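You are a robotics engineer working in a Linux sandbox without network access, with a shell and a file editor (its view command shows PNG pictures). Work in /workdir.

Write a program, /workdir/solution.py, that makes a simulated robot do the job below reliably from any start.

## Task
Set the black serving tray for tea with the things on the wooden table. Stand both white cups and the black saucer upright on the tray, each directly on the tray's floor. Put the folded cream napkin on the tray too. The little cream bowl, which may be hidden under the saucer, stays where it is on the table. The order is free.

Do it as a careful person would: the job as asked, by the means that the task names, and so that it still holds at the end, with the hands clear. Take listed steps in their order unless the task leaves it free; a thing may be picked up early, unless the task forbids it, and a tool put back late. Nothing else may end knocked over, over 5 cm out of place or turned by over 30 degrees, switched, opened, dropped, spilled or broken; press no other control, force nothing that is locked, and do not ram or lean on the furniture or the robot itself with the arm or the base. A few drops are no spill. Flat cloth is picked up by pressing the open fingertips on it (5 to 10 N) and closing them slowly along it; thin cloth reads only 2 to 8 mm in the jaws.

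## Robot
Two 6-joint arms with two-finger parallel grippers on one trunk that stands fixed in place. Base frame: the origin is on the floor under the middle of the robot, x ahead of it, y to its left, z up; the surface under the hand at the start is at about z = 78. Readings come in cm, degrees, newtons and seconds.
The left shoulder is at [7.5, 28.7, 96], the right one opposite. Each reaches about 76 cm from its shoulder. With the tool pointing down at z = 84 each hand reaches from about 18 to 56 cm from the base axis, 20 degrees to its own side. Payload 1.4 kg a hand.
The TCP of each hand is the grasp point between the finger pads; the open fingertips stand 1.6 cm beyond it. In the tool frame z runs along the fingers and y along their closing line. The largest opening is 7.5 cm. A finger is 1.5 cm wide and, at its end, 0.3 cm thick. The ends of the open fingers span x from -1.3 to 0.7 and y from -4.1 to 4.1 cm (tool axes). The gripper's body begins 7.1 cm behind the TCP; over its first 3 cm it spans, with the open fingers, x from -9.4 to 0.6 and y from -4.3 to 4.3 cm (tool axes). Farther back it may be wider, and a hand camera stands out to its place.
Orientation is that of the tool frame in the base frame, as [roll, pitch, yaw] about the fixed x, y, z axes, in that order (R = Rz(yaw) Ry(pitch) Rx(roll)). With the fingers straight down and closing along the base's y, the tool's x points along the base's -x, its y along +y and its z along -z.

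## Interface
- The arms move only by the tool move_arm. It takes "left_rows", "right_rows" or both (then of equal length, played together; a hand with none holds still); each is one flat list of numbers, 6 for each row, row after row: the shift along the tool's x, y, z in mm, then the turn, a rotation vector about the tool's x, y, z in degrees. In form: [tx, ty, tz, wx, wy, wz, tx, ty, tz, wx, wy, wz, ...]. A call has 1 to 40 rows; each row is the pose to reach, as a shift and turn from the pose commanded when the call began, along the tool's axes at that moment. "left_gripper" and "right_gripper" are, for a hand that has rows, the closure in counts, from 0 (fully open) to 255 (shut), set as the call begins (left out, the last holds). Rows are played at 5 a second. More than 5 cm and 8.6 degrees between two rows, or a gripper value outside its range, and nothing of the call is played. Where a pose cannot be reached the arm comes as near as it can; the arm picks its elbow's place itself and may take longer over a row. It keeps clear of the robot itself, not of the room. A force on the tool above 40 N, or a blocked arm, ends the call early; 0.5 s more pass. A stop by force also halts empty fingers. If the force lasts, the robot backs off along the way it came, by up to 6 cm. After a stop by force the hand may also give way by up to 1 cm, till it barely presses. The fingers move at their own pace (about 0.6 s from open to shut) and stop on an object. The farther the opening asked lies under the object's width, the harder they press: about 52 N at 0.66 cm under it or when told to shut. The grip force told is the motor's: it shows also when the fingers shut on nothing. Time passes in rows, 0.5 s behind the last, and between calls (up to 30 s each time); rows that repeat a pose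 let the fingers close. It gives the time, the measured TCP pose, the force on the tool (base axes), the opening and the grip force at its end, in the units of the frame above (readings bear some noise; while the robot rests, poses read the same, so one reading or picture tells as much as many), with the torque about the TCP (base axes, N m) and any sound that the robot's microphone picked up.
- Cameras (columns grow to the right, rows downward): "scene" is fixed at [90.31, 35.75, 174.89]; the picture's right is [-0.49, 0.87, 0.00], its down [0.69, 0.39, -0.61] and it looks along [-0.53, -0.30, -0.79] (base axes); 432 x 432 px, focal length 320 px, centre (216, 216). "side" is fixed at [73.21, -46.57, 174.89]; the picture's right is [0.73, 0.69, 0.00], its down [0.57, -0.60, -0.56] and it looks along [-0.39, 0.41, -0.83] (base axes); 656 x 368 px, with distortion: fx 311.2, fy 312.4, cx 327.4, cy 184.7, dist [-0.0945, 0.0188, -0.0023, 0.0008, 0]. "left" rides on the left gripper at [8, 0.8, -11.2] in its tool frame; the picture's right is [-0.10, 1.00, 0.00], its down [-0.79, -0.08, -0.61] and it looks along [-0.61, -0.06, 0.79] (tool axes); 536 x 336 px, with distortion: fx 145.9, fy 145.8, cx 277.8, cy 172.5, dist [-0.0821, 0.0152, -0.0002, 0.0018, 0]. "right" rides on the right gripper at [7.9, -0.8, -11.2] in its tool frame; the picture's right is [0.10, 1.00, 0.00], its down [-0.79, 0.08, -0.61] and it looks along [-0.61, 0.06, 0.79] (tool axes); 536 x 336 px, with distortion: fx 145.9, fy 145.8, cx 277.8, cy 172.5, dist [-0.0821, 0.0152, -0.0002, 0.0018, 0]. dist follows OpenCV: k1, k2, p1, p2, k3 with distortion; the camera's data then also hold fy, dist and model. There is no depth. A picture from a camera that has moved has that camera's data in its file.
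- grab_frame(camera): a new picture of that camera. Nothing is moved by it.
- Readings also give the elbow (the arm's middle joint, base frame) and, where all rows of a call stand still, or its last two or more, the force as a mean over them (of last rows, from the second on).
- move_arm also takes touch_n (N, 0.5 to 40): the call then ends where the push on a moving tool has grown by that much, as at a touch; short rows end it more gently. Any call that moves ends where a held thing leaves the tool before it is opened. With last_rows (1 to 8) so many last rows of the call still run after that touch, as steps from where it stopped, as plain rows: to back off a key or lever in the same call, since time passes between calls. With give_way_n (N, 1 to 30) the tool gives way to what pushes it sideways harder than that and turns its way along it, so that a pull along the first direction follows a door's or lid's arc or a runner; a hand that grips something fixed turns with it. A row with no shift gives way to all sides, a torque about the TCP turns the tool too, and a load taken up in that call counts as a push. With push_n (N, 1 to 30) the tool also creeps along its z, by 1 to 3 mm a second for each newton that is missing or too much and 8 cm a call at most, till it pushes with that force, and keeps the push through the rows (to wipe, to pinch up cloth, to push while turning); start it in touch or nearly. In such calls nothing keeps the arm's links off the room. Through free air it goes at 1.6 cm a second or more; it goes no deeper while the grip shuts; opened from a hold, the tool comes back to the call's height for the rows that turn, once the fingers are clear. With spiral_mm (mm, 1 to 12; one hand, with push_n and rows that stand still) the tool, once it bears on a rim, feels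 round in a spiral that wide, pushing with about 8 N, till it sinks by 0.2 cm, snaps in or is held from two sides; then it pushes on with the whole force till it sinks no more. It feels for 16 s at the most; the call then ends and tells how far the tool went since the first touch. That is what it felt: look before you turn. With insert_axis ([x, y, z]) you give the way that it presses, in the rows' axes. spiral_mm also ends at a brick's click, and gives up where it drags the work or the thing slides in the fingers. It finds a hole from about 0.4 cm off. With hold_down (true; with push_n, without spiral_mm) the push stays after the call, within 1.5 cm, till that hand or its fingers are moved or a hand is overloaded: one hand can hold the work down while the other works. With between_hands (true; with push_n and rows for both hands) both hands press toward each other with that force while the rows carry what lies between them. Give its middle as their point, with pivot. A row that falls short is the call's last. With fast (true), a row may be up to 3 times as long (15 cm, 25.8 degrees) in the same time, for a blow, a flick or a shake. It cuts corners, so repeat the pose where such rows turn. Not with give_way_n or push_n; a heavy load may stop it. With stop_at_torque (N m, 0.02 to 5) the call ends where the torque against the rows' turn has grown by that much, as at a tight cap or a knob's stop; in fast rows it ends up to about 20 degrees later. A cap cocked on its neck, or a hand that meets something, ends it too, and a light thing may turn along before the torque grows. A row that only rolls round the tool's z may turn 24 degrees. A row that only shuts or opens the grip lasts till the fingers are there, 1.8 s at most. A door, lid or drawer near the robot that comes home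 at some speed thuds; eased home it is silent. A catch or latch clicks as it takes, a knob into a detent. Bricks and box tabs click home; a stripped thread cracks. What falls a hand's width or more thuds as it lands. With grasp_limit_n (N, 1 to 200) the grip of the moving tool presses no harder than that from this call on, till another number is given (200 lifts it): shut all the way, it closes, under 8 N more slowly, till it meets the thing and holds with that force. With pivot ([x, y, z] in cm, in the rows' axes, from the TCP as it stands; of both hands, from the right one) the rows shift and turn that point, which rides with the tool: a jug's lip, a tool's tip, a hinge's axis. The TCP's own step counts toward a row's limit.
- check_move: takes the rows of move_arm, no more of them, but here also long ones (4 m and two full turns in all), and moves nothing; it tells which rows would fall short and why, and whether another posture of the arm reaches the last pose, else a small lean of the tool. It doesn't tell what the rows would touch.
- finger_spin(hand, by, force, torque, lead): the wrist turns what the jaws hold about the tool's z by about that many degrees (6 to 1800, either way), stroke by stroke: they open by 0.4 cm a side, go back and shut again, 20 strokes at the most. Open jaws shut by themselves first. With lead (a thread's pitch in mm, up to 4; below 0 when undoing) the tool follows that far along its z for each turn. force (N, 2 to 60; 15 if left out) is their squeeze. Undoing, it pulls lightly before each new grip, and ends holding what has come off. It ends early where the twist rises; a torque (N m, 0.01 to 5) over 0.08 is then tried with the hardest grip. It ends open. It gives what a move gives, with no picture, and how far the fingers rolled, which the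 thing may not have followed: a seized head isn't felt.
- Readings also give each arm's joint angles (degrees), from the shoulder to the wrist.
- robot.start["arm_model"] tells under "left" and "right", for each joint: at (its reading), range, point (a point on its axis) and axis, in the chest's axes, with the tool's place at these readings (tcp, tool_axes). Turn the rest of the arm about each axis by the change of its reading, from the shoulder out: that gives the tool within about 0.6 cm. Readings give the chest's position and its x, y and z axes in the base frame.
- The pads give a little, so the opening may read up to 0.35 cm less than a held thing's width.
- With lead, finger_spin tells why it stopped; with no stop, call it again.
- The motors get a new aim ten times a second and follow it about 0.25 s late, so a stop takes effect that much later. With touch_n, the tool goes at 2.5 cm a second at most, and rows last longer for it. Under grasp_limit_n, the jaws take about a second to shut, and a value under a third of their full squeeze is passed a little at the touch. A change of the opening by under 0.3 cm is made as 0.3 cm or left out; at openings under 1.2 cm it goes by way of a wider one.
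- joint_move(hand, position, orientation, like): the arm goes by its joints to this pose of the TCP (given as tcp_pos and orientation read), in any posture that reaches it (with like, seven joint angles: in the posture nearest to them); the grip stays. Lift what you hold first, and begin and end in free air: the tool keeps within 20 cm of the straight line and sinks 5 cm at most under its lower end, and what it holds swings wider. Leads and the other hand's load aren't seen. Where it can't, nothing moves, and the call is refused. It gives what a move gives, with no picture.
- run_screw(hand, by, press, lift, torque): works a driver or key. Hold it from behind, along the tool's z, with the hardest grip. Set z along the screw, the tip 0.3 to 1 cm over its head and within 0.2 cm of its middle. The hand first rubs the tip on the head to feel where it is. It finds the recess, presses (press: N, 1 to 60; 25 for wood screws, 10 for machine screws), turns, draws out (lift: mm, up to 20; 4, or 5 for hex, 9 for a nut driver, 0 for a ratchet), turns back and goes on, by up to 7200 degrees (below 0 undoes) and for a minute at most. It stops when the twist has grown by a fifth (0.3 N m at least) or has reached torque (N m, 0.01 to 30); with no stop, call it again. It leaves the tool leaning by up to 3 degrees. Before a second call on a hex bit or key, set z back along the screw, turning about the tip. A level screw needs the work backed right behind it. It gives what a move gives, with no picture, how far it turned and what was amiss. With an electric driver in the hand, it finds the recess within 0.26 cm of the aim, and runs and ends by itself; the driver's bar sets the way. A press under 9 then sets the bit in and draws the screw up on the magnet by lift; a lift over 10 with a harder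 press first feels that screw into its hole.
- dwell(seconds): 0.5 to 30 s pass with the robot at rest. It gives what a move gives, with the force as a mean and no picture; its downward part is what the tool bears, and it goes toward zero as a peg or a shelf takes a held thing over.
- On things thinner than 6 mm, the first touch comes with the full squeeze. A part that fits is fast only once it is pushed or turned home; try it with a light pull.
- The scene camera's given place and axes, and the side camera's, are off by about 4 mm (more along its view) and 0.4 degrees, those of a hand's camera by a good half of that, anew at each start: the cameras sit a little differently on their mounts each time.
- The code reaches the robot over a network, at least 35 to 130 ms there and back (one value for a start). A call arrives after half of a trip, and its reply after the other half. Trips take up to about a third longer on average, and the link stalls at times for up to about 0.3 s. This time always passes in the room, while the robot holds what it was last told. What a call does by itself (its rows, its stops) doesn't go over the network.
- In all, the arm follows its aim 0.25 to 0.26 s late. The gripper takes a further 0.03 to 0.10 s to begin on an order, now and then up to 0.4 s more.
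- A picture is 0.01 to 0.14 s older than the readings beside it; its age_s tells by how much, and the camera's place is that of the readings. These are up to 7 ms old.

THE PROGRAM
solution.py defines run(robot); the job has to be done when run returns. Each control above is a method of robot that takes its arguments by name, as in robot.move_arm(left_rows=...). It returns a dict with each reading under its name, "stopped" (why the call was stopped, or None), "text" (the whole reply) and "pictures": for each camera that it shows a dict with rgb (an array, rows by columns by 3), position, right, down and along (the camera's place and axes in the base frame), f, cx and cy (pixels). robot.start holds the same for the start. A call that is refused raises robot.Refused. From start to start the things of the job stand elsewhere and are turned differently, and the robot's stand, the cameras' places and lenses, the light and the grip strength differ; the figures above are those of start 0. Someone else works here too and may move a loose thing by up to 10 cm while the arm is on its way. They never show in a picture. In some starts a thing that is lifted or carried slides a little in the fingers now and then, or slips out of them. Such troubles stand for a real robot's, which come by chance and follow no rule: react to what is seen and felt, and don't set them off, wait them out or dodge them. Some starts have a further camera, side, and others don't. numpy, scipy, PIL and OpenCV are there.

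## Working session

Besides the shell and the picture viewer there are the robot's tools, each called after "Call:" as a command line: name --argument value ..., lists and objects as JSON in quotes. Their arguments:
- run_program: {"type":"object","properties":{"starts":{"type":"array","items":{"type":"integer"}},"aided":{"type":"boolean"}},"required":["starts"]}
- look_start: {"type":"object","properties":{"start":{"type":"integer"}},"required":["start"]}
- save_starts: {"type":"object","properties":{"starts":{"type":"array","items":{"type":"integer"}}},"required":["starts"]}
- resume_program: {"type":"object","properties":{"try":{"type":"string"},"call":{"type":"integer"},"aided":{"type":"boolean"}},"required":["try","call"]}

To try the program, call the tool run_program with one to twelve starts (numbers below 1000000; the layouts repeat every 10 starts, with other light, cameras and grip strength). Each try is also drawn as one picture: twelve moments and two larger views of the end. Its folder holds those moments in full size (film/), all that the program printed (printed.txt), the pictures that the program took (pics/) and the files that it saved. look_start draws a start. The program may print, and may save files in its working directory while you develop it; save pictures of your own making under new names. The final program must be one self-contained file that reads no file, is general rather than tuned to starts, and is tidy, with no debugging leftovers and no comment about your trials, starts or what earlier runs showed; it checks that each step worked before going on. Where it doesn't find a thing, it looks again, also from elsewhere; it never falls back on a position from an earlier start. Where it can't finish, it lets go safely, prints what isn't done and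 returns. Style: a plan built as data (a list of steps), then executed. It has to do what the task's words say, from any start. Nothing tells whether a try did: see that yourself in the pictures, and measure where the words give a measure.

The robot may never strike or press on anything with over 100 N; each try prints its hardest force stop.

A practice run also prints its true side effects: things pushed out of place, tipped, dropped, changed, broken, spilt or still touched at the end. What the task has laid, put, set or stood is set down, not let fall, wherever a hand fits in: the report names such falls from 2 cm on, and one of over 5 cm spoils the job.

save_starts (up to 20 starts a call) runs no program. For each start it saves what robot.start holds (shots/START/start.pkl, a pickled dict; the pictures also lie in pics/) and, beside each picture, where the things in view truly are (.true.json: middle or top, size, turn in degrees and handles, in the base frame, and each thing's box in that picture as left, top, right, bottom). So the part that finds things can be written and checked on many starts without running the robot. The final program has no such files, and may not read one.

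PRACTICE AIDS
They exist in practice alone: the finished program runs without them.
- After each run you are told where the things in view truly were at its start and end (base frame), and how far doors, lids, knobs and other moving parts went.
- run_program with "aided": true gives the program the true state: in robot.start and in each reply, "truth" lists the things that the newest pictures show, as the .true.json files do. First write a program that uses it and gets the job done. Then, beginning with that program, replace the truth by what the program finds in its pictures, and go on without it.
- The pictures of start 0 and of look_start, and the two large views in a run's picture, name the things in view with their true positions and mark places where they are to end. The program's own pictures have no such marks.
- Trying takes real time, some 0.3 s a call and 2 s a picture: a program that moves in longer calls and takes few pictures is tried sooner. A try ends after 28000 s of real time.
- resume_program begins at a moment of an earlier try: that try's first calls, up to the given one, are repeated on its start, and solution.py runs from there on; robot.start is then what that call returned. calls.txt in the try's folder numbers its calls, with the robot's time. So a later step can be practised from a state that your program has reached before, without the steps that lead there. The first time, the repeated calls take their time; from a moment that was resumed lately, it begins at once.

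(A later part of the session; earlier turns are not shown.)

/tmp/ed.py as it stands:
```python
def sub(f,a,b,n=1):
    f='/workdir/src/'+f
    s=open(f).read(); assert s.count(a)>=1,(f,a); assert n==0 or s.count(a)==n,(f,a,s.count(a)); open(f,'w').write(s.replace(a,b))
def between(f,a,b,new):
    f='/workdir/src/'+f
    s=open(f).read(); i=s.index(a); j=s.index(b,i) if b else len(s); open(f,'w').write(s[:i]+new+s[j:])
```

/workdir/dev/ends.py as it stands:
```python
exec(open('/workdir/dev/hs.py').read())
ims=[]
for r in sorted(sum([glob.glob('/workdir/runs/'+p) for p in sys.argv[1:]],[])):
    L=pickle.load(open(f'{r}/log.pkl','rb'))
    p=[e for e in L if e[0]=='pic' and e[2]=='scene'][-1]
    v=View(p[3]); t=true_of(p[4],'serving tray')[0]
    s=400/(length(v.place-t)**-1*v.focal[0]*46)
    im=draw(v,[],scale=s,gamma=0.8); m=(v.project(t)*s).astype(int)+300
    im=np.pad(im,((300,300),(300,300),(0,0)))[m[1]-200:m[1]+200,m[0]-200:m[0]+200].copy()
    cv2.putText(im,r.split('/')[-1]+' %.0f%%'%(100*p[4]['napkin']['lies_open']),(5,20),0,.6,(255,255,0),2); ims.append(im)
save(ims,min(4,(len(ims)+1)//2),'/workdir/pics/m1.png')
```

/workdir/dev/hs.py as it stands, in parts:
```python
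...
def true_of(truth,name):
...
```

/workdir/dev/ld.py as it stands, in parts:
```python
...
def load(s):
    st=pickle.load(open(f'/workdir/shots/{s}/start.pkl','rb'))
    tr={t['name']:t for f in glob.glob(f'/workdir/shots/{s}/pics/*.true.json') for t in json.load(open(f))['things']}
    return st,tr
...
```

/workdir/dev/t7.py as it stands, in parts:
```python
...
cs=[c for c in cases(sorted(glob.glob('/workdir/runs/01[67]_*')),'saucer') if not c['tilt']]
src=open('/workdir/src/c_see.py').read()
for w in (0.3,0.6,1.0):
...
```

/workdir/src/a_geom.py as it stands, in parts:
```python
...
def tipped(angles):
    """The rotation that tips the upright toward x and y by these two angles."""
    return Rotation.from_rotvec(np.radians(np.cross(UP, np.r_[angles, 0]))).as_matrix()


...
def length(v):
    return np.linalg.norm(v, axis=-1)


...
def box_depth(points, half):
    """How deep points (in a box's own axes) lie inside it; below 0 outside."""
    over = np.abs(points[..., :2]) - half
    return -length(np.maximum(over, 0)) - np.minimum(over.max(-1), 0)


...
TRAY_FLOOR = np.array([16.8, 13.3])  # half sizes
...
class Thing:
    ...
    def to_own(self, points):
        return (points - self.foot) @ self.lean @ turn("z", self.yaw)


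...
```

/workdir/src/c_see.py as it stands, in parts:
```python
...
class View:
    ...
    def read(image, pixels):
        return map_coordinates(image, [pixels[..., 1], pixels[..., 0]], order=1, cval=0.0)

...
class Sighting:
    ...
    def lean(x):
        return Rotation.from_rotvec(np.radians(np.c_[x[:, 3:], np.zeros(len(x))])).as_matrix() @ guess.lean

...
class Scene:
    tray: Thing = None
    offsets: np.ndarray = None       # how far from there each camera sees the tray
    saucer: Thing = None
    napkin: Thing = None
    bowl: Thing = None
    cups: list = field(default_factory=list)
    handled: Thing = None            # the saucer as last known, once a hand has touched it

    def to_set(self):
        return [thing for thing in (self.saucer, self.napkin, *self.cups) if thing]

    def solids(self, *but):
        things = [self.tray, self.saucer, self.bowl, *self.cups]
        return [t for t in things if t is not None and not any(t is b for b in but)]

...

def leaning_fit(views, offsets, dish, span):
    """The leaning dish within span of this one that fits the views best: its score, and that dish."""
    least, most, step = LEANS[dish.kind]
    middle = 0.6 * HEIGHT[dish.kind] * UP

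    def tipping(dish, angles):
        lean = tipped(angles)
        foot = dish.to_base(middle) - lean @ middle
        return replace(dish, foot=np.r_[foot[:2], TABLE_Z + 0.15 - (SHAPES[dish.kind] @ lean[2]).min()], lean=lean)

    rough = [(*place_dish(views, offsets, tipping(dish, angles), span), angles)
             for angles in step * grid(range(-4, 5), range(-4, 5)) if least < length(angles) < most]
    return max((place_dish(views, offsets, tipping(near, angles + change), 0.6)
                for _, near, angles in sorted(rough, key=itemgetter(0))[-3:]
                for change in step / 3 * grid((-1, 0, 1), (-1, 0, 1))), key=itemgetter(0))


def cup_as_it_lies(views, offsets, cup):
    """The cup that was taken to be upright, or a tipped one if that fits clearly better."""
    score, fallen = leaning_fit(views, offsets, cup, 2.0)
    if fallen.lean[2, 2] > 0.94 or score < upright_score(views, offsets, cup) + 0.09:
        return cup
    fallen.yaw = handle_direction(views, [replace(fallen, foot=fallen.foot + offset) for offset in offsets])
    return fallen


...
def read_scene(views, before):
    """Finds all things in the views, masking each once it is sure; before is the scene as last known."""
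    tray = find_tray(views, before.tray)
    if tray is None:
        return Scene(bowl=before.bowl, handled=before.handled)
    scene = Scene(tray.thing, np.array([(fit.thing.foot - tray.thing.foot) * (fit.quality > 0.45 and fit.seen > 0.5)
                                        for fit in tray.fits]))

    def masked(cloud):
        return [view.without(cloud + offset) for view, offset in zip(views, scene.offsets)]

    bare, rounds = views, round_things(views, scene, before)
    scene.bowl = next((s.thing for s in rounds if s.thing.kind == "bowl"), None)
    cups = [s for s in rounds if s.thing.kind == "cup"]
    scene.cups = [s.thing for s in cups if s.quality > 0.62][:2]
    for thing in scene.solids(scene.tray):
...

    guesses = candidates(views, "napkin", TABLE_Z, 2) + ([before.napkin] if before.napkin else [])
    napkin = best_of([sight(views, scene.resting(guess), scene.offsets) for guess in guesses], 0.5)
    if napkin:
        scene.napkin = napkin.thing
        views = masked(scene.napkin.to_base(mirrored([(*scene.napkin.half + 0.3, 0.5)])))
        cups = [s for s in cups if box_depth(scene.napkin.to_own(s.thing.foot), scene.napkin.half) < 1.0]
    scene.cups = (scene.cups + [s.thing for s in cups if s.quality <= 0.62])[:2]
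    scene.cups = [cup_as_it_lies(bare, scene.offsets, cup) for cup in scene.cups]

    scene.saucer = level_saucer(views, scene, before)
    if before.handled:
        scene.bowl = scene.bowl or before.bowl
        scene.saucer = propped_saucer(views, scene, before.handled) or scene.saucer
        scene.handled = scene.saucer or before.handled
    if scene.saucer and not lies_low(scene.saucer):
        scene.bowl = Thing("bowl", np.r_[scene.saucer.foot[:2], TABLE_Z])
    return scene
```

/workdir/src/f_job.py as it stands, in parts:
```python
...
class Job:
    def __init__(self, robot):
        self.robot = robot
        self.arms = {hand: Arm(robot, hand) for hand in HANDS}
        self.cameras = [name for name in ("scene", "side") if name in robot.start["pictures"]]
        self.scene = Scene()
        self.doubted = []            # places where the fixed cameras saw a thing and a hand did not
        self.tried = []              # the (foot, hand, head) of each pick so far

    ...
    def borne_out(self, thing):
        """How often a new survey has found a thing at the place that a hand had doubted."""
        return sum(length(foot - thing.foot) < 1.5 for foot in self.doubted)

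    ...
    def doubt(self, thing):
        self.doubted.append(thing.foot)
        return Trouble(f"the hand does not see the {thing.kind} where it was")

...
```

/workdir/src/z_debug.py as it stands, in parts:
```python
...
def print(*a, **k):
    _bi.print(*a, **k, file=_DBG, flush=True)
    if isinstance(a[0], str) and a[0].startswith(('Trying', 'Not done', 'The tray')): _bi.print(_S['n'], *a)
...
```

```bash
cat /tmp/bash_jobs.1000/d85c4fb7483c/stdout /tmp/bash_jobs.1000/d85c4fb7483c/stderr
```

```text
143
021_start23:105 1 off [-0.39  0.65] 3.4s [large cup [-0.02  0.36 -0.29] tilt 32 seen 32 handle err 1.3]
021_start23:105 2 off [-0.06  0.42] 7.9s [large cup [ 0.08  0.42 -0.29] tilt 32 seen 32 handle err 1.4]
021_start23:124 1 off [-0.43  0.58] 4.1s [large cup [ 0.54 -1.14 -0.52] tilt 32 seen 55 handle err 6.7]
021_start23:124 2 off [-0.08  0.48] 7.7s [large cup [ 0.01 -0.35 -0.23] tilt 32 seen 30 handle err 2.7]
021_start24:93 1 off [-0.09 -0.9 ] 4.2s napkin [-1.93 -1.4   0.3 ] large cup [-1.29 -0.95  0.  ]
021_start24:111 1 off [-0.11 -0.89] 4.5s napkin [-1.93 -1.5   0.3 ]
021_start32:3 1 off [0.93 0.01] 2.3s saucer [0.69 1.39 0.  ]
021_start36:108 1 off [-0.66 -0.81] 4.0s napkin [-3.87  0.21  0.3 ]
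021_start36:108 2 off [-0.16 -0.4 ] 8.0s napkin [-2.62  0.08  0.3 ]
023_start51:27 1 off [-0.76  0.13] 2.6s [small cup [1.83 0.35 1.77] tilt 60 seen 57 handle err 11.8]
023_start51:27 2 off [-0.56 -0.03] 4.8s [small cup [ 2.4  -0.57  1.23] tilt 60 seen 58 handle err 13.4]
023_start51:49 1 off [-0.68  0.18] 2.6s [small cup [0.11 0.62 1.11] tilt 60 seen 58 handle err 6.2]
023_start51:49 2 off [-0.48 -0.04] 4.6s [small cup [ 2.32 -0.55  1.23] tilt 60 seen 58 handle err 13.3]
023_start51:65 1 off [-0.68  0.21] 2.6s [large cup [-0.28  0.23 -0.27] tilt 51 seen 49 handle err 0.2] [small cup [ 0.28 -0.1  -0.05] tilt 60 seen 57 handle err 0.7]
023_start51:65 2 off [-0.48 -0.05] 4.5s [large cup [-0.26  0.12 -0.29] tilt 51 seen 51 handle err 0.6] [small cup [-0.02 -0.03 -0.04] tilt 60 seen 58 handle err 0.9]
023_start51:87 1 off [-0.68  0.12] 2.4s [large cup [-0.28  0.31 -0.27] tilt 51 seen 49 handle err 0.2] [small cup [2.25 0.12 1.47] tilt 60 seen 58 handle err 11.6]
023_start51:87 2 off [-0.51 -0.09] 4.8s [large cup [-0.23  0.2  -0.29] tilt 51 seen 51 handle err 0.4] [small cup [ 2.69 -0.78  0.93] tilt 60 seen 56 handle err 13.4]
023_start52:38 1 off [-0.54  0.58] 2.5s [small cup [ 0.1  -0.41  0.25] tilt 48 seen 50 handle err 0.6]
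023_start52:38 2 off [-0.07  0.28] 4.2s saucer [-0.7  -0.53 -3.  ] [small cup [-14.64 -31.66   0.6 ] tilt 48 seen 0 handle err 34.7] tasting bowl [ 5.57 61.66 -0.  ]
023_start52:57 1 off [-0.47  0.51] 2.4s [small cup [0.5 1.3 0.2] tilt 31 seen 0 handle err 3.7]
023_start52:57 2 off [-0.28  0.35] 5.3s [small cup [-0.12 -0.15  0.27] tilt 31 seen 34 handle err 0.6]
023_start53:20 1 off [-0.38  0.63] 2.6s [small cup [0.22 0.2  0.11] tilt 60 seen 63 handle err 0.5]
023_start53:20 2 off [0.15 0.28] 4.9s [small cup [0.12 0.08 0.03] tilt 60 seen 58 handle err 0.3]
023_start53:36 1 off [-0.38  0.61] 2.3s [large cup [-0.19 -0.27 -0.29] tilt 46 seen 46 handle err 0.9] [small cup [0.21 0.21 0.11] tilt 60 seen 63 handle err 0.5]
023_start53:36 2 off [0.17 0.14] 4.7s [large cup [-0.11 -0.18 -0.29] tilt 46 seen 46 handle err 0.8] [small cup [0.42 0.16 0.12] tilt 60 seen 58 handle err 0.9]
023_start54:19 1 off [1.04 0.77] 2.4s [large cup [ 0.11  0.11 -0.19] tilt 46 seen 43 handle err 0.7]
023_start54:19 2 off [0.34 0.31] 5.1s [large cup [ 0.16  0.18 -0.13] tilt 46 seen 43 handle err 0.7]
023_start55:59 1 off [-0.43 -0.59] 2.4s large cup [-3.86 -1.01 -2.3 ]
023_start55:59 2 off [-0.56 -0.51] 4.7s large cup [-2.31  0.29 -2.3 ]
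023_start58:55 1 off [ 0.52 -0.4 ] 2.4s [large cup [-2.26 -2.05 -0.76] tilt 55 seen 49 handle err 12.9]
023_start58:55 2 off [ 0.29 -0.06] 4.4s [large cup [ 0.08 -0.48 -0.1 ] tilt 55 seen 49 handle err 0.8]
031_start51:21 1 off [-0.73  0.25] 4.2s small cup [-1.85  1.18 -2.3 ]
031_start51:21 2 off [-0.58 -0.05] 8.3s [small cup [ 1.25  1.24 -1.22] tilt 0 seen 22 handle err 8.7]
031_start51:40 1 off [-0.7   0.26] 4.1s small cup [-1.88  1.17 -2.3 ]
031_start51:40 2 off [-0.46 -0.11] 8.3s small cup [-1.19  2.18 -2.3 ]
031_start52:27 1 off [-0.6  0.5] 4.5s [large cup [-0.92 -0.76 -1.7 ] tilt 48 seen 65 handle err 12.2] [small cup [-0.97 -1.15  0.3 ] tilt 0 seen 35 handle err 3.0]
031_start52:27 2 off [-0.45  0.35] 9.2s [large cup [0.11 0.47 0.07] tilt 48 seen 46 handle err 0.4]
031_start52:49 1 off [-0.61  0.49] 4.3s [large cup [-0.92 -0.76 -1.7 ] tilt 48 seen 65 handle err 12.2]
031_start52:49 2 off [-0.4   0.35] 8.8s [large cup [0.03 0.47 0.07] tilt 48 seen 46 handle err 0.3]
031_start55:28 1 off [-0.51 -0.51] 4.3s small cup [-1.9   0.58 -2.3 ]
031_start55:28 2 off [-0.59 -0.38] 8.5s small cup [-0.93  1.61 -2.3 ]
031_start55:48 1 off [-0.52 -0.51] 4.1s small cup [-1.87  0.59 -2.3 ]
031_start55:48 2 off [-0.61 -0.34] 7.9s small cup [-0.93  1.58 -2.3 ]
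031_start56:18 1 off [-0.74  0.13] 4.3s [large cup [ 1.04  1.33 -0.3 ] tilt 46 seen 40 handle err 7.6]
031_start56:18 2 off [-0.8   0.11] 7.6s [large cup [ 2.76 -0.67  1.24] tilt 46 seen 47 handle err 13.8]
031_start56:37 1 off [-0.68  0.16] 4.3s [large cup [ 0.96  1.28 -0.3 ] tilt 46 seen 40 handle err 7.5]
031_start56:37 2 off [-0.77  0.13] 8.7s [large cup [ 2.74 -0.69  1.24] tilt 46 seen 47 handle err 13.8]

real	12m40.842s
user	24m12.922s
sys	0m3.717s
```

```bash
cd /workdir; cat > /tmp/e1.py <<'EOF'
exec(open('/tmp/ed.py').read())
sub('c_see.py','''def leaning_fit(views, offsets, dish, span):
    """The leaning dish within span of this one that fits the views best: its score, and that dish."""''','''def leaning_fit(views, offsets, dish, span, unlike=()):
    """The leaning dish within span of this one that fits the views best: its score, and that dish.

    It does not lean like the dishes in unlike."""''')
sub('c_see.py','''range(-4, 5)) if least < length(angles) < most]''','''range(-4, 5))
             if least < length(angles) < most and all(tipped(angles)[:, 2] @ other.lean[:, 2] < 0.88 for other in unlike)]''')
between('c_see.py','def cup_as_it_lies','    if fallen.lean[2, 2] > 0.94','''def cup_as_it_lies(views, offsets, cup, before):
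    """The cup that was taken to be upright, or a tipped one if it has moved and that fits clearly better."""
    if before.tray is None or any(length(foot - cup.foot) < 0.8 for foot in before.upright):
        return cup
    doubted = [thing for thing in before.doubted[-1:] if thing.leans and length(thing.foot - cup.foot) < 6]
    score, fallen = leaning_fit(views, offsets, cup, 2.0, doubted)
''')
sub('c_see.py','''    scene.cups = [cup_as_it_lies(bare, scene.offsets, cup) for cup in scene.cups]
''','''    scene.cups = [cup_as_it_lies(bare, scene.offsets, cup, before) for cup in scene.cups]
    scene.upright = [cup.foot for cup in scene.cups if not cup.leans]
''')
sub('c_see.py','''    handled: Thing = None ''','''    upright: list = field(default_factory=list)      # where cups stood when the scene was read
    doubted: list = field(default_factory=list)      # things that the fixed cameras saw and a hand did not
    handled: Thing = None ''')
sub('c_see.py','''        return Scene(bowl=before.bowl, handled=before.handled)
    scene = Scene(tray.thing, np.array([(fit.thing.foot - tray.thing.foot) * (fit.quality > 0.45 and fit.seen > 0.5)
                                        for fit in tray.fits]))
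''','''        return Scene(bowl=before.bowl, doubted=before.doubted, handled=before.handled)
    offsets = [(fit.thing.foot - tray.thing.foot) * (fit.quality > 0.45 and fit.seen > 0.5) for fit in tray.fits]
    scene = Scene(tray.thing, np.array(offsets), doubted=before.doubted)
''')
sub('f_job.py','''        self.doubted = []            # places where the fixed cameras saw a thing and a hand did not
''','')
sub('f_job.py','sum(length(foot - thing.foot) < 1.5 for foot in self.doubted)','sum(length(other.foot - thing.foot) < 1.5 for other in self.scene.doubted)')
sub('f_job.py','self.doubted.append(thing.foot)','self.scene.doubted.append(copy(thing))')
EOF
python3 /tmp/e1.py; sed -i "s/^DROPS = .*/DROPS = {'cup': 0, 'saucer': 0}; SKIP = ()/" src/z_debug.py; dev/mk.sh; sed -i 's/            before.bowl=Thing(.bowl.,b\[0\])/&; before.tray=Thing("tray",*true_of(tr,"serving tray")[:2])/' dev/t22.py; grep -n "before.tray" dev/t22.py
```

```text
1735 ../solution.py
9:            before.bowl=Thing('bowl',b[0]); before.tray=Thing("tray",*true_of(tr,"serving tray")[:2])
```

Call:
run_program --starts '[200,201,202,203,204,205,206,207,208,209,214,210]' --aided true

```text
start 200: the program ran to its end; ended at 300 s after 112 calls; force stops 0; side effects: none; picture: runs/037_start200/film.png
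truly, at the start (base frame, cm): saucer middle [53.0, -30.0, 82.1], turned -90.0 degrees; tray top [44.5, 11.0, 78.3], turned -11.0 degrees; small cup middle [42.1, 47.3, 81.1], turned 54.0 degrees; large cup middle [32.7, -29.5, 81.4], turned 135.0 degrees; napkin middle [72.9, -23.9, 78.2], its own corners [[71.5, -12.8, 78.1], [72.8, -13.4, 78.4], [71.4, -13.3, 78.2], [73.6, -12.9, 78.2]], 27% lying open; serving tray middle [44.5, 11.0, 79.2], turned -11.0 degrees; tasting bowl middle [53.0, -30.0, 79.5], turned -90.0 degrees
truly, at the end (base frame, cm): saucer middle [50.6, 16.4, 79.4], turned -28.0 degrees; tray top [44.5, 11.0, 78.3], turned -11.0 degrees; small cup middle [36.7, 19.7, 81.4], turned 42.0 degrees; large cup middle [30.6, 6.8, 81.7], turned 114.0 degrees; napkin middle [45.5, 4.0, 78.7], its own corners [[35.7, -0.7, 78.4], [35.5, 1.0, 78.7], [35.9, -0.4, 78.5], [35.1, 1.4, 78.5]], 26% lying open; teaspoon middle [21.5, 71.5, 86.7], turned -4.0 degrees; teaspoon middle [22.0, 76.2, 86.7], turned 3.0 degrees; tasting bowl middle [53.0, -30.0, 79.5], turned -89.0 degrees; sugar bowl lid middle [54.5, 73.5, 93.6], turned -90.0 degrees
112 The tray is set.

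start 201: the program ran to its end; ended at 234 s after 95 calls; force stops 0; side effects: none; picture: runs/037_start201/film.png
truly, at the start (base frame, cm): saucer middle [48.0, -40.0, 82.1], turned -90.0 degrees; tray top [37.9, -3.9, 78.3], turned -88.0 degrees; small cup middle [44.5, 30.2, 81.1], turned 136.0 degrees; large cup middle [28.0, -46.1, 81.4], turned 123.0 degrees; napkin middle [67.9, -33.9, 78.2], its own corners [[66.5, -22.8, 78.1], [67.8, -23.4, 78.4], [66.4, -23.3, 78.2], [68.6, -22.9, 78.2]], 27% lying open; serving tray middle [37.9, -3.9, 79.2], turned -88.0 degrees; tasting bowl middle [48.0, -40.0, 79.5], turned -90.0 degrees
truly, at the end (base frame, cm): saucer middle [31.5, 2.0, 79.4], turned -46.0 degrees; tray top [37.9, -3.9, 78.3], turned -88.0 degrees; small cup middle [44.0, 7.6, 81.4], turned 131.0 degrees; large cup middle [30.6, -13.3, 81.7], turned 123.0 degrees; napkin middle [45.0, -10.5, 78.8], its own corners [[37.9, -2.4, 78.4], [39.8, -1.9, 78.8], [38.2, -2.8, 78.5], [39.7, -1.5, 78.6]], 24% lying open; teaspoon middle [16.5, 61.5, 86.7], turned -4.0 degrees; teaspoon middle [17.0, 66.2, 86.7], turned 3.0 degrees; tasting bowl middle [48.0, -40.0, 79.5], turned -91.0 degrees; sugar bowl lid middle [49.5, 63.5, 93.6], turned -90.0 degrees; sugar bowl middle [49.5, 63.5, 89.2], turned -90.0 degrees; tea box middle [17.0, 79.0, 125.9], turned -1.0 degrees
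95 The tray is set.

start 202: the program ran to its end; ended at 254 s after 100 calls; force stops 0; side effects: none; picture: runs/037_start202/film.png
truly, at the start (base frame, cm): saucer middle [48.0, -40.0, 82.1], turned -90.0 degrees; tray top [47.1, -0.5, 78.3], turned 14.0 degrees; small cup middle [48.3, 26.9, 81.1], turned 13.0 degrees; large cup middle [32.7, -42.9, 81.4], turned 74.0 degrees; napkin middle [67.9, -33.9, 78.2], its own corners [[66.5, -22.8, 78.1], [67.8, -23.4, 78.4], [66.4, -23.3, 78.2], [68.6, -22.9, 78.2]], 27% lying open; serving tray middle [47.1, -0.5, 79.2], turned 14.0 degrees; tasting bowl middle [48.0, -40.0, 79.5], turned -90.0 degrees
truly, at the end (base frame, cm): saucer middle [56.1, -3.8, 79.4], turned -51.0 degrees; tray top [47.1, -0.5, 78.3], turned 14.0 degrees; small cup middle [56.6, 9.2, 81.4], turned -41.0 degrees; large cup middle [40.7, -8.2, 81.7], turned 72.0 degrees; napkin middle [40.1, 5.2, 78.7], its own corners [[33.5, -3.5, 78.4], [31.9, -1.4, 78.7], [33.5, -2.7, 78.5], [32.3, -1.9, 78.5]], 26% lying open; teaspoon middle [16.5, 61.5, 86.7], turned -4.0 degrees; teaspoon middle [17.0, 66.2, 86.7], turned 3.0 degrees; tasting bowl middle [48.0, -40.0, 79.5], turned -89.0 degrees; sugar bowl lid middle [49.5, 63.5, 93.6], turned -90.0 degrees; sugar bowl middle [49.5, 63.5, 89.2], turned -90.0 degrees
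100 The tray is set.

start 203: the program ran to its end; ended at 300 s after 120 calls; force stops 0; side effects: none; picture: runs/037_start203/film.png
truly, at the start (base frame, cm): saucer middle [53.0, -40.0, 82.1], turned -90.0 degrees; tray top [50.5, -3.7, 78.3], turned 1.0 degrees; small cup middle [43.0, 26.1, 81.1], turned -143.0 degrees; large cup middle [28.3, -32.3, 81.4], turned 7.0 degrees; napkin middle [72.9, -33.9, 78.2], its own corners [[71.5, -22.8, 78.1], [72.8, -23.4, 78.4], [71.4, -23.3, 78.2], [73.6, -22.9, 78.2]], 27% lying open; serving tray middle [50.5, -3.7, 79.2], turned 1.0 degrees; tasting bowl middle [53.0, -40.0, 79.5], turned -90.0 degrees
truly, at the end (base frame, cm): saucer middle [58.6, -8.7, 79.4], turned -53.0 degrees; tray top [50.5, -3.7, 78.3], turned 1.0 degrees; small cup middle [57.9, 4.5, 81.4], turned -136.0 degrees; large cup middle [42.5, -10.2, 81.7], turned 51.0 degrees; napkin middle [43.2, 1.4, 78.7], its own corners [[35.3, -6.1, 78.4], [34.5, -4.2, 78.7], [35.5, -5.5, 78.5], [34.1, -4.4, 78.5]], 25% lying open; teaspoon middle [21.5, 61.5, 86.7], turned -4.0 degrees; teaspoon middle [22.0, 66.2, 86.7], turned 3.0 degrees; tasting bowl middle [53.0, -40.0, 79.5], turned -90.0 degrees; sugar bowl middle [54.5, 63.5, 89.2], turned -90.0 degrees
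76 Trying to stand the first cup on the tray: the hand does not see the cup where it was.
120 The tray is set.

start 204: the program ran to its end; ended at 326 s after 125 calls; force stops 0; side effects: none; picture: runs/037_start204/film.png
truly, at the start (base frame, cm): saucer middle [53.0, -35.0, 82.1], turned -90.0 degrees; tray top [40.4, 6.2, 78.3], turned 175.0 degrees; small cup middle [58.3, 33.3, 81.1], turned -147.0 degrees; large cup middle [32.7, -26.4, 81.4], turned -37.0 degrees; napkin middle [72.9, -28.9, 78.2], its own corners [[71.5, -17.8, 78.1], [72.8, -18.4, 78.4], [71.4, -18.3, 78.2], [73.6, -17.9, 78.2]], 27% lying open; serving tray middle [40.4, 6.2, 79.2], turned 175.0 degrees; tasting bowl middle [53.0, -35.0, 79.5], turned -90.0 degrees
truly, at the end (base frame, cm): saucer middle [47.4, 0.9, 79.4], turned -42.0 degrees; tray top [40.4, 6.2, 78.3], turned 175.0 degrees; small cup middle [52.3, 12.1, 81.4], turned -113.0 degrees; large cup middle [31.6, -0.4, 81.7], turned -44.0 degrees; napkin middle [34.0, 14.0, 79.0], its own corners [[25.9, 7.1, 78.4], [25.2, 9.1, 78.7], [25.8, 8.1, 78.6], [25.1, 8.9, 78.5]], 22% lying open; teaspoon middle [21.5, 66.5, 86.7], turned -4.0 degrees; teaspoon middle [22.0, 71.2, 86.7], turned 3.0 degrees; tasting bowl middle [53.0, -35.0, 79.5], turned -90.0 degrees; sugar bowl lid middle [54.5, 68.5, 93.6], turned -90.0 degrees; sugar bowl middle [54.5, 68.5, 89.2], turned -90.0 degrees
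125 The tray is set.

start 205: the program ran to its end; ended at 278 s after 112 calls; force stops 0; side effects: none; picture: runs/037_start205/film.png
truly, at the start (base frame, cm): saucer middle [53.0, -40.0, 82.1], turned -90.0 degrees; tray top [52.8, -5.1, 78.3], turned -174.0 degrees; small cup middle [52.3, 26.6, 81.1], turned 104.0 degrees; large cup middle [33.0, -31.4, 81.4], turned -108.0 degrees; napkin middle [72.9, -33.9, 78.2], its own corners [[71.5, -22.8, 78.1], [72.8, -23.4, 78.4], [71.4, -23.3, 78.2], [73.6, -22.9, 78.2]], 27% lying open; serving tray middle [52.8, -5.1, 79.2], turned -174.0 degrees; tasting bowl middle [53.0, -40.0, 79.5], turned -90.0 degrees
truly, at the end (base frame, cm): saucer middle [61.1, -9.2, 79.4], turned -40.0 degrees; tray top [52.8, -5.1, 78.3], turned -174.0 degrees; small cup middle [63.4, 5.2, 81.4], turned 60.0 degrees; large cup middle [51.1, 2.1, 81.7], turned 148.0 degrees; napkin middle [41.9, -5.7, 78.6], its own corners [[34.6, 2.6, 78.5], [36.2, 3.1, 78.7], [35.1, 2.4, 78.6], [36.3, 3.6, 78.5]], 26% lying open; teaspoon middle [21.5, 61.5, 86.7], turned -4.0 degrees; teaspoon middle [22.0, 66.2, 86.7], turned 3.0 degrees; sugar bowl lid middle [54.5, 63.5, 93.6], turned -90.0 degrees; tasting bowl middle [53.0, -40.0, 79.5], turned -89.0 degrees; sugar bowl middle [54.5, 63.5, 89.2], turned -90.0 degrees; tea box middle [22.0, 79.0, 125.9], turned -1.0 degrees
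112 The tray is set.

start 206: the program ran to its end; ended at 273 s after 111 calls; force stops 0; side effects: none; picture: runs/037_start206/film.png
truly, at the start (base frame, cm): saucer middle [53.0, -35.0, 82.1], turned -90.0 degrees; tray top [56.3, 3.6, 78.3], turned 176.0 degrees; small cup middle [38.8, 31.5, 81.1], turned -83.0 degrees; large cup middle [32.9, -28.6, 81.4], turned 158.0 degrees; napkin middle [72.9, -28.9, 78.2], its own corners [[71.5, -17.8, 78.1], [72.8, -18.4, 78.4], [71.4, -18.3, 78.2], [73.6, -17.9, 78.2]], 27% lying open; serving tray middle [56.3, 3.6, 79.2], turned 176.0 degrees; tasting bowl middle [53.0, -35.0, 79.5], turned -90.0 degrees
truly, at the end (base frame, cm): saucer middle [66.3, 7.5, 79.4], turned -99.0 degrees; tray top [56.3, 3.6, 78.3], turned 176.0 degrees; small cup middle [48.8, 10.2, 81.4], turned -74.0 degrees; large cup middle [63.0, -6.0, 81.7], turned -80.0 degrees; napkin middle [48.1, -1.6, 78.7], its own corners [[39.3, -7.8, 78.4], [39.1, -6.6, 78.7], [39.5, -7.4, 78.5], [38.4, -6.0, 78.5]], 25% lying open; teaspoon middle [21.5, 66.5, 86.7], turned -4.0 degrees; teaspoon middle [22.0, 71.2, 86.7], turned 3.0 degrees; tasting bowl middle [53.0, -35.0, 79.5], turned -90.0 degrees
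111 The tray is set.

start 207: the program ran to its end; ended at 343 s after 134 calls; force stops 0; side effects: none; picture: runs/037_start207/film.png
truly, at the start (base frame, cm): saucer middle [53.0, -40.0, 82.1], turned -90.0 degrees; tray top [41.9, -5.4, 78.3], turned -95.0 degrees; small cup middle [43.8, 27.2, 81.1], turned -82.0 degrees; large cup middle [34.2, -36.4, 81.4], turned -27.0 degrees; napkin middle [72.9, -33.9, 78.2], its own corners [[71.5, -22.7, 78.1], [72.8, -23.4, 78.4], [71.4, -23.3, 78.2], [73.6, -22.9, 78.2]], 27% lying open; serving tray middle [41.9, -5.4, 79.2], turned -95.0 degrees; tasting bowl middle [53.0, -40.0, 79.5], turned -90.0 degrees
truly, at the end (base frame, cm): saucer middle [47.3, 0.0, 79.4], turned -77.0 degrees; tray top [41.9, -5.4, 78.3], turned -95.0 degrees; small cup middle [34.0, 6.0, 81.4], turned -150.0 degrees; large cup middle [35.3, -5.2, 81.7], turned -27.0 degrees; napkin middle [41.4, -15.9, 78.6], its own corners [[31.5, -20.5, 78.4], [31.5, -19.4, 78.7], [32.1, -20.8, 78.5], [31.0, -18.6, 78.5]], 26% lying open; teaspoon middle [21.5, 61.5, 86.7], turned -4.0 degrees; teaspoon middle [22.0, 66.2, 86.7], turned 3.0 degrees; tasting bowl middle [53.0, -40.0, 79.5], turned -90.0 degrees; sugar bowl lid middle [54.5, 63.5, 93.6], turned -90.0 degrees; sugar bowl middle [54.5, 63.5, 89.2], turned -90.0 degrees
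96 Trying to stand the second cup on the tray: the left arm stopped: stopped in row 6 (left hand): the held thing left the tool; the commanded pose is now the measured one.
110 Trying to stand the second cup on the tray: the left arm stopped: stopped in row 11 (left hand): the held thing left the tool; the commanded pose is now the measured one.
134 The tray is set.

start 208: the program ran to its end; ended at 306 s after 116 calls; force stops 0; side effects: none; picture: runs/037_start208/film.png
truly, at the start (base frame, cm): saucer middle [53.0, -40.0, 82.1], turned -90.0 degrees; tray top [58.2, -3.8, 78.3], turned -9.0 degrees; small cup middle [43.3, 36.6, 81.1], turned -170.0 degrees; large cup middle [36.5, -38.0, 81.4], turned 60.0 degrees; napkin middle [72.9, -33.9, 78.2], its own corners [[71.5, -22.8, 78.1], [72.8, -23.4, 78.4], [71.4, -23.3, 78.2], [73.6, -22.9, 78.2]], 27% lying open; serving tray middle [58.2, -3.8, 79.2], turned -9.0 degrees; tasting bowl middle [53.0, -40.0, 79.5], turned -90.0 degrees
truly, at the end (base frame, cm): saucer middle [66.4, -0.8, 79.4], turned -16.0 degrees; tray top [58.2, -3.8, 78.3], turned -9.0 degrees; small cup middle [49.7, 3.5, 81.4], turned -110.0 degrees; large cup middle [68.3, -13.4, 81.7], turned 46.0 degrees; napkin middle [50.9, -10.6, 78.7], its own corners [[45.4, -15.6, 78.4], [41.2, -14.0, 78.7], [41.3, -15.0, 78.7], [44.4, -14.0, 78.4]], 25% lying open; teaspoon middle [21.5, 61.5, 86.7], turned -4.0 degrees; teaspoon middle [22.0, 66.2, 86.7], turned 3.0 degrees; tasting bowl middle [53.0, -40.1, 79.5], turned -89.0 degrees; sugar bowl lid middle [54.5, 63.5, 93.6], turned -90.0 degrees; sugar bowl middle [54.5, 63.5, 89.2], turned -90.0 degrees
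9 Trying to stand the saucer on the tray: the hand does not see the saucer where it was.
116 The tray is set.

start 209: the program ran to its end; ended at 278 s after 107 calls; force stops 0; side effects: none; picture: runs/037_start209/film.png
truly, at the start (base frame, cm): saucer middle [53.0, -35.0, 82.1], turned -90.0 degrees; tray top [44.6, 0.8, 78.3], turned -82.0 degrees; small cup middle [39.5, 41.7, 81.1], turned 90.0 degrees; large cup middle [27.2, -41.5, 81.4], turned 138.0 degrees; napkin middle [72.9, -28.9, 78.2], its own corners [[71.5, -17.8, 78.1], [72.8, -18.4, 78.4], [71.4, -18.3, 78.2], [73.6, -17.9, 78.2]], 27% lying open; serving tray middle [44.6, 0.8, 79.2], turned -82.0 degrees; tasting bowl middle [53.0, -35.0, 79.5], turned -90.0 degrees
truly, at the end (base frame, cm): saucer middle [50.6, -2.2, 79.4], turned -77.0 degrees; tray top [44.6, 0.8, 78.3], turned -82.0 degrees; small cup middle [49.3, 13.4, 81.4], turned 62.0 degrees; large cup middle [38.4, -9.6, 81.7], turned 140.0 degrees; napkin middle [36.2, 6.8, 78.8], its own corners [[30.3, 15.9, 78.4], [30.8, 15.5, 78.6], [29.8, 15.0, 78.4], [32.0, 16.4, 78.5]], 25% lying open; teaspoon middle [21.5, 66.5, 86.7], turned -4.0 degrees; teaspoon middle [22.0, 71.2, 86.7], turned 3.0 degrees; tasting bowl middle [53.0, -35.0, 79.5], turned -90.0 degrees; sugar bowl lid middle [54.5, 68.5, 93.6], turned -90.0 degrees; sugar bowl middle [54.5, 68.5, 89.2], turned -90.0 degrees
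107 The tray is set.

start 214: the program ran to its end; ended at 352 s after 134 calls; force stops 0; side effects: none; picture: runs/037_start214/film.png
truly, at the start (base frame, cm): saucer middle [53.0, -35.0, 82.1], turned -90.0 degrees; tray top [40.4, 6.2, 78.3], turned 175.0 degrees; small cup middle [58.3, 33.3, 81.1], turned -147.0 degrees; large cup middle [32.7, -26.4, 81.4], turned -37.0 degrees; napkin middle [72.9, -28.9, 78.2], its own corners [[71.5, -17.8, 78.1], [72.8, -18.4, 78.4], [71.4, -18.3, 78.2], [73.6, -17.9, 78.2]], 27% lying open; serving tray middle [40.4, 6.2, 79.2], turned 175.0 degrees; tasting bowl middle [53.0, -35.0, 79.5], turned -90.0 degrees
truly, at the end (base frame, cm): saucer middle [47.3, 1.3, 79.4], turned -41.0 degrees; tray top [40.8, 6.3, 78.3], turned 174.0 degrees; small cup middle [53.3, 12.3, 81.4], turned -101.0 degrees; large cup middle [31.2, -0.2, 81.7], turned -46.0 degrees; napkin middle [35.1, 13.7, 78.8], its own corners [[26.4, 7.3, 78.4], [26.6, 7.2, 78.6], [27.3, 6.5, 78.4], [25.7, 9.0, 78.5]], 25% lying open; teaspoon middle [21.5, 66.5, 86.7], turned -4.0 degrees; teaspoon middle [22.0, 71.2, 86.7], turned 3.0 degrees; tasting bowl middle [53.0, -35.0, 79.5], turned -90.0 degrees; sugar bowl lid middle [54.5, 68.5, 93.6], turned -90.0 degrees; sugar bowl middle [54.5, 68.5, 89.2], turned -90.0 degrees
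134 The tray is set.

start 210: the program ran to its end; ended at 330 s after 117 calls; force stops 0; side effects: none; picture: runs/037_start210/film.png
truly, at the start (base frame, cm): saucer middle [53.0, -30.0, 82.1], turned -90.0 degrees; tray top [44.5, 11.0, 78.3], turned -11.0 degrees; small cup middle [42.1, 47.3, 81.1], turned 54.0 degrees; large cup middle [32.7, -29.5, 81.4], turned 135.0 degrees; napkin middle [72.9, -23.9, 78.2], its own corners [[71.5, -12.8, 78.1], [72.8, -13.4, 78.4], [71.4, -13.3, 78.2], [73.6, -12.9, 78.2]], 27% lying open; serving tray middle [44.5, 11.0, 79.2], turned -11.0 degrees; tasting bowl middle [53.0, -30.0, 79.5], turned -90.0 degrees
truly, at the end (base frame, cm): saucer middle [50.7, 15.8, 79.4], turned -29.0 degrees; tray top [44.5, 11.0, 78.3], turned -11.0 degrees; small cup middle [37.0, 19.8, 81.4], turned 23.0 degrees; large cup middle [30.8, 7.8, 81.7], turned 109.0 degrees; napkin middle [46.1, 4.4, 78.7], its own corners [[35.6, 0.9, 78.4], [36.1, 2.2, 78.7], [36.3, 1.1, 78.6], [35.5, 2.2, 78.5]], 26% lying open; teaspoon middle [21.5, 71.5, 86.7], turned -4.0 degrees; teaspoon middle [22.0, 76.2, 86.7], turned 3.0 degrees; tasting bowl middle [53.0, -30.0, 79.5], turned -90.0 degrees; sugar bowl lid middle [54.5, 73.5, 93.6], turned -90.0 degrees
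76 Trying to stand the first cup on the tray: the hand does not see the cup where it was.
117 The tray is set.
```

```bash
cd /workdir/dev; cat > chk.py <<'EOF'
exec(open('/workdir/dev/hs.py').read())
import re
for r in sorted(sum([glob.glob('/workdir/runs/'+p) for p in sys.argv[1:]],[])):
    L=pickle.load(open(f'{r}/log.pkl','rb')); tr=[e for e in L if e[0]=='pic'][-1][4]
    t=true_of(tr,'serving tray'); tray=Thing('tray',t[0],t[1]); C=np.array(tr['napkin']['corners'])
    hull=cv2.convexHull(C[:,:2].astype(np.float32)); out=r.split('/')[-1]
    for n,rad in(('saucer',4.2),('small cup',2.1),('large cup',2.2)):
        p,_,tilt=true_of(tr,n)
        out+=' | %s z%.1f t%d wall%4.1f nap%4.1f'%(n[:2],p[2],tilt,box_depth(tray.to_own(p),TRAY_FLOOR),-cv2.pointPolygonTest(hull,tuple(map(float,p[:2])),True)-rad)
    out+=' | nap %d%% top%.1f edge%4.1f'%(100*tr['napkin']['lies_open'],tr['napkin']['top_z'],box_depth(tray.to_own(C),TRAY_FLOOR).min())
    d=open(f'{r}/dbg.txt').read(); print(out,'| surveys',d.count('SCENE'),'slides',d.count('SLIDE'))
EOF
python3 chk.py '037_*'; python3 ends.py '037_*'; cd ..; sed -n 3,16p runs/037_start208/dbg.txt | cut -c1-200; grep -n "SLIDE\|DRAG\|TRANSFER" runs/037_start214/dbg.txt; grep -B12 -A3 "Trying" runs/037_start207/dbg.txt | cut -c1-200
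```

```text
037_start200 | sa z78.3 t0 wall 6.8 nap 3.6 | sm z78.3 t0 wall 6.7 nap 6.2 | la z78.3 t0 wall 4.7 nap 2.9 | nap 26% top80.2 edge 0.1 | surveys 6 slides 1
037_start201 | sa z78.3 t0 wall 7.1 nap 3.6 | sm z78.3 t0 wall 6.0 nap 5.6 | la z78.3 t0 wall 6.4 nap 6.5 | nap 24% top81.1 edge 0.7 | surveys 5 slides 0
037_start202 | sa z78.3 t0 wall 7.9 nap 5.3 | sm z78.3 t0 wall 5.1 nap 4.8 | la z78.3 t0 wall 6.2 nap 6.0 | nap 26% top80.2 edge 0.1 | surveys 5 slides 0
037_start203 | sa z78.3 t0 wall 8.2 nap 4.9 | sm z78.3 t0 wall 4.3 nap 5.2 | la z78.3 t0 wall 5.9 nap 4.4 | nap 25% top80.5 edge-0.5 | surveys 7 slides 1
037_start204 | sa z78.3 t0 wall 8.6 nap 6.9 | sm z78.3 t0 wall 5.0 nap 8.9 | la z78.3 t0 wall 6.8 nap 5.0 | nap 22% top82.3 edge-0.2 | surveys 7 slides 2
037_start205 | sa z78.3 t0 wall 8.4 nap 9.1 | sm z78.3 t0 wall 5.3 nap14.7 | la z78.3 t0 wall 6.8 nap 3.8 | nap 26% top80.0 edge-0.5 | surveys 6 slides 1
037_start206 | sa z78.3 t0 wall 7.1 nap 5.3 | sm z78.3 t0 wall 6.0 nap 6.1 | la z78.3 t0 wall 5.5 nap 3.9 | nap 25% top81.3 edge-0.9 | surveys 6 slides 1
037_start207 | sa z78.3 t0 wall 8.4 nap 6.7 | sm z78.3 t0 wall 5.4 nap14.0 | la z78.3 t0 wall 5.5 nap 2.6 | nap 26% top79.7 edge 0.9 | surveys 8 slides 1
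037_start208 | sa z78.3 t0 wall 9.1 nap 3.6 | sm z78.3 t0 wall 6.1 nap 8.0 | la z78.3 t0 wall 4.3 nap 4.9 | nap 25% top80.0 edge-0.4 | surveys 7 slides 1
037_start209 | sa z78.3 t0 wall 7.8 nap 5.2 | sm z78.3 t0 wall 6.1 nap 5.1 | la z78.3 t0 wall 6.4 nap 6.1 | nap 25% top81.1 edge-0.1 | surveys 6 slides 1
037_start210 | sa z78.3 t0 wall 7.4 nap 2.6 | sm z78.3 t0 wall 6.6 nap 6.0 | la z78.3 t0 wall 4.6 nap 3.1 | nap 26% top80.7 edge 1.7 | surveys 7 slides 1
037_start214 | sa z78.3 t0 wall 9.0 nap 5.1 | sm z78.3 t0 wall 4.7 nap 7.8 | la z78.3 t0 wall 6.7 nap 4.0 | nap 25% top81.4 edge-0.2 | surveys 8 slides 3
4 | SCENE | tray[58.7 -4.  78. ] e[ 0.5 -0.2  0. ] y0 | saucer[ 53.5 -40.1  81. ] e[ 0.5 -0.1  0. ] | napkin[ 73.4 -34.   78. ] e[0.4 0. ] h[10.1  5.5] y67 | bowl[ 53.5 -40.1  78. ] e[ 0.5 -0.1  0. ] 
    ARRANGE saucer[68.3 -0.2] napkin[ 51.9 -10.7]y351 cup[48.1  6.5] cup[55.2 -1.5] gap 0.8
    TRANSFER right tilt 57 [-6.8  0.   1.8] 48.0 12.0
5 r swing<travel t19 [ 46.3 -48.   91.9] el66 Fz 0.1 w 3.5 
6 r move<travel t20 [ 46.3 -47.9  90.7] el68 Fz 1.5 w 3.5 
    7 PLUMB [0.4 3.6]
    7 DISH [ 55.1 -39.2  80.3] e[ 2.1  0.8 -0.7] [ 4.2 -3.7] q0.69 s0.92
8 r move<pick_dish t22 [ 48.  -47.4  83.5] el73 Fz 0.8 w 3.5 
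    9 DISH [ 56.7 -36.2  80.5] e[ 3.7  3.8 -0.5] [ 3.8 -5.2] q0.64 s0.92
Trying to stand the saucer on the tray: the hand does not see the saucer where it was.
10 r move<rise t24 [ 48.  -47.3  91.7] el67 Fz -1.6 w 3.5 
11 r swing<travel t29 [ 19.4 -46.2  98.2] el114 Fz 2.6 w 3.5 
13 | SCENE | tray[58.7 -4.  78. ] e[ 0.5 -0.2 -0. ] y0 | saucer[ 53.5 -40.1  81. ] e[ 0.5 -0.1 -0. ] | napkin[ 73.4 -34.   78. ] e[0.5 0. ] h[10.1  5.5] y67 | bowl[ 53.5 -40.1  78. ] e[ 0.5 -0.1  0. ]
    ARRANGE saucer[68.3 -0.2] napkin[ 52.  -10.7]y351 cup[48.1  6.5] cup[55.2 -1.6] gap 0.8
5:    TRANSFER right tilt 57 [-6.8  0.   1.8] 288.0 336.0
29:    DRAG [-6.  6.  0.]
30:    SLIDE napkin right [ 71.5 -28.   78.4] [-6.  6.  0.]
45:    DRAG [0. 0. 0.]
84:    SLIDE napkin right [30.9 14.9 78.7] [ 3.8 -2.1 -0. ]
98:    SLIDE napkin right [32.8 13.3 78.7] [-1.2 -1.1  0. ]
112:    TRANSFER right tilt 9 [-0.3  4.3  5.1] 0.0 0.0
134:    TRANSFER left tilt 21 [-0.3  4.3  5. ] 24.0 60.0
    ARRANGE cup[35.5  7.1] gap 1.6
    TRANSFER left tilt 9 [-0.3  4.3  5.1] 348.0 288.0
89 l swing<travel t234 [44.4 33.  92.1] el80 Fz -1.1 w 4.39 
90 l move<travel t236 [44.6 33.  90.9] el81 Fz 0.9 w 4.39 
    91 PLUMB [ 0.3 -4.2]
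    91 DISH [42.2 28.1 77.6] e[-1.4 -0.4 -0.4] y2 [-0.9  5.8] q0.63 s0.96
92 l move<pick_dish t237 [43.7 32.6 87.6] el82 Fz 1.0 w 4.39 
    93 DISH [42.6 28.2 77.7] e[-1.1 -0.3 -0.3] y2 [0.5 5. ] q0.55 s0.88
94 l move<pick_dish t240 [43.4 32.5 82.5] el90 Fz 1.5 w 4.39 
95 l grip<pick_dish t244 [43.5 32.4 82.5] el90 Fz 1.8 w 0.74 
    CARRY top 4.5
96 l move<bring_dish t246 [43.8 32.6 86.8] el85 Fz -0.2 w 0.0  [small cup [ 43.   28.7  78.  -90.    0. ]] stopped in row 6 (left hand): the held thing left the tool; the commanded pose is now the mea
Trying to stand the second cup on the tray: the left arm stopped: stopped in row 6 (left hand): the held thing left the tool; the commanded pose is now the measured one.
97 l grip<let_go t248 [43.8 32.6 86.8] el85 Fz 0.6 w 2.39 
98 l move<rise t250 [43.6 32.6 91.5] el77 Fz -1.5 w 2.39 
99 l swing<travel t255 [19.4 46.  97.9] el114 Fz 2.6 w 2.39 
--
    TRANSFER left tilt 9 [-0.3  4.3  5.1] 60.0 288.0
102 l swing<travel t268 [39.5 30.9 91.8] el104 Fz -1.8 w 4.39 
    103 PLUMB [-0.  -5.2]
    103 DISH [41.7 28.1 77.2] e[-1.3 -0.5 -0.8] y0 [-1.5  7.4] q0.55 s1.00
104 l move<pick_dish t270 [39.3 30.4 87.8] el103 Fz 0.0 w 4.39 
    105 DISH [42.2 28.  77.1] e[-0.8 -0.7 -0.9] y0 [-3.   7.1] q0.49 s0.88
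106 l move<pick_dish t272 [38.4 30.  82.9] el111 Fz 2.4 w 4.39 
107 l grip<pick_dish t275 [38.6 29.9 82.9] el111 Fz 1.8 w 0.76  [small cup [ 42.4  28.8  78.  -92.    2. ]]
    CARRY top 4.5
108 l move<bring_dish t277 [38.2 30.2 86.3] el106 Fz -3.4 w 0.74  [small cup [ 41.9  29.3  81.1 -91.    5. ]]
109 l move<bring_dish t278 [38.8 29.9 86.8] el106 Fz -2.8 w 0.74  [small cup [ 42.5  29.1  81.8 -91.    3. ]]
110 l bring_dish<set_dish t281 [40.7 23.3 88.1] el94 Fz -0.2 w 0.0  [small cup [  41.8   21.2   78.1 -148.     4. ]] stopped in row 11 (left hand): the held thing left the tool; the commanded pose is 
Trying to stand the second cup on the tray: the left arm stopped: stopped in row 11 (left hand): the held thing left the tool; the commanded pose is now the measured one.
111 l grip<let_go t283 [40.7 23.3 88.1] el94 Fz -0.5 w 2.39  [small cup [  41.9   21.    78.  -148.     0. ]]
112 l move<rise t284 [40.4 23.3 92.2] el88 Fz -1.3 w 2.39 
113 l swing<travel t288 [19.4 46.1 97.9] el114 Fz 1.2 w 2.39 
```

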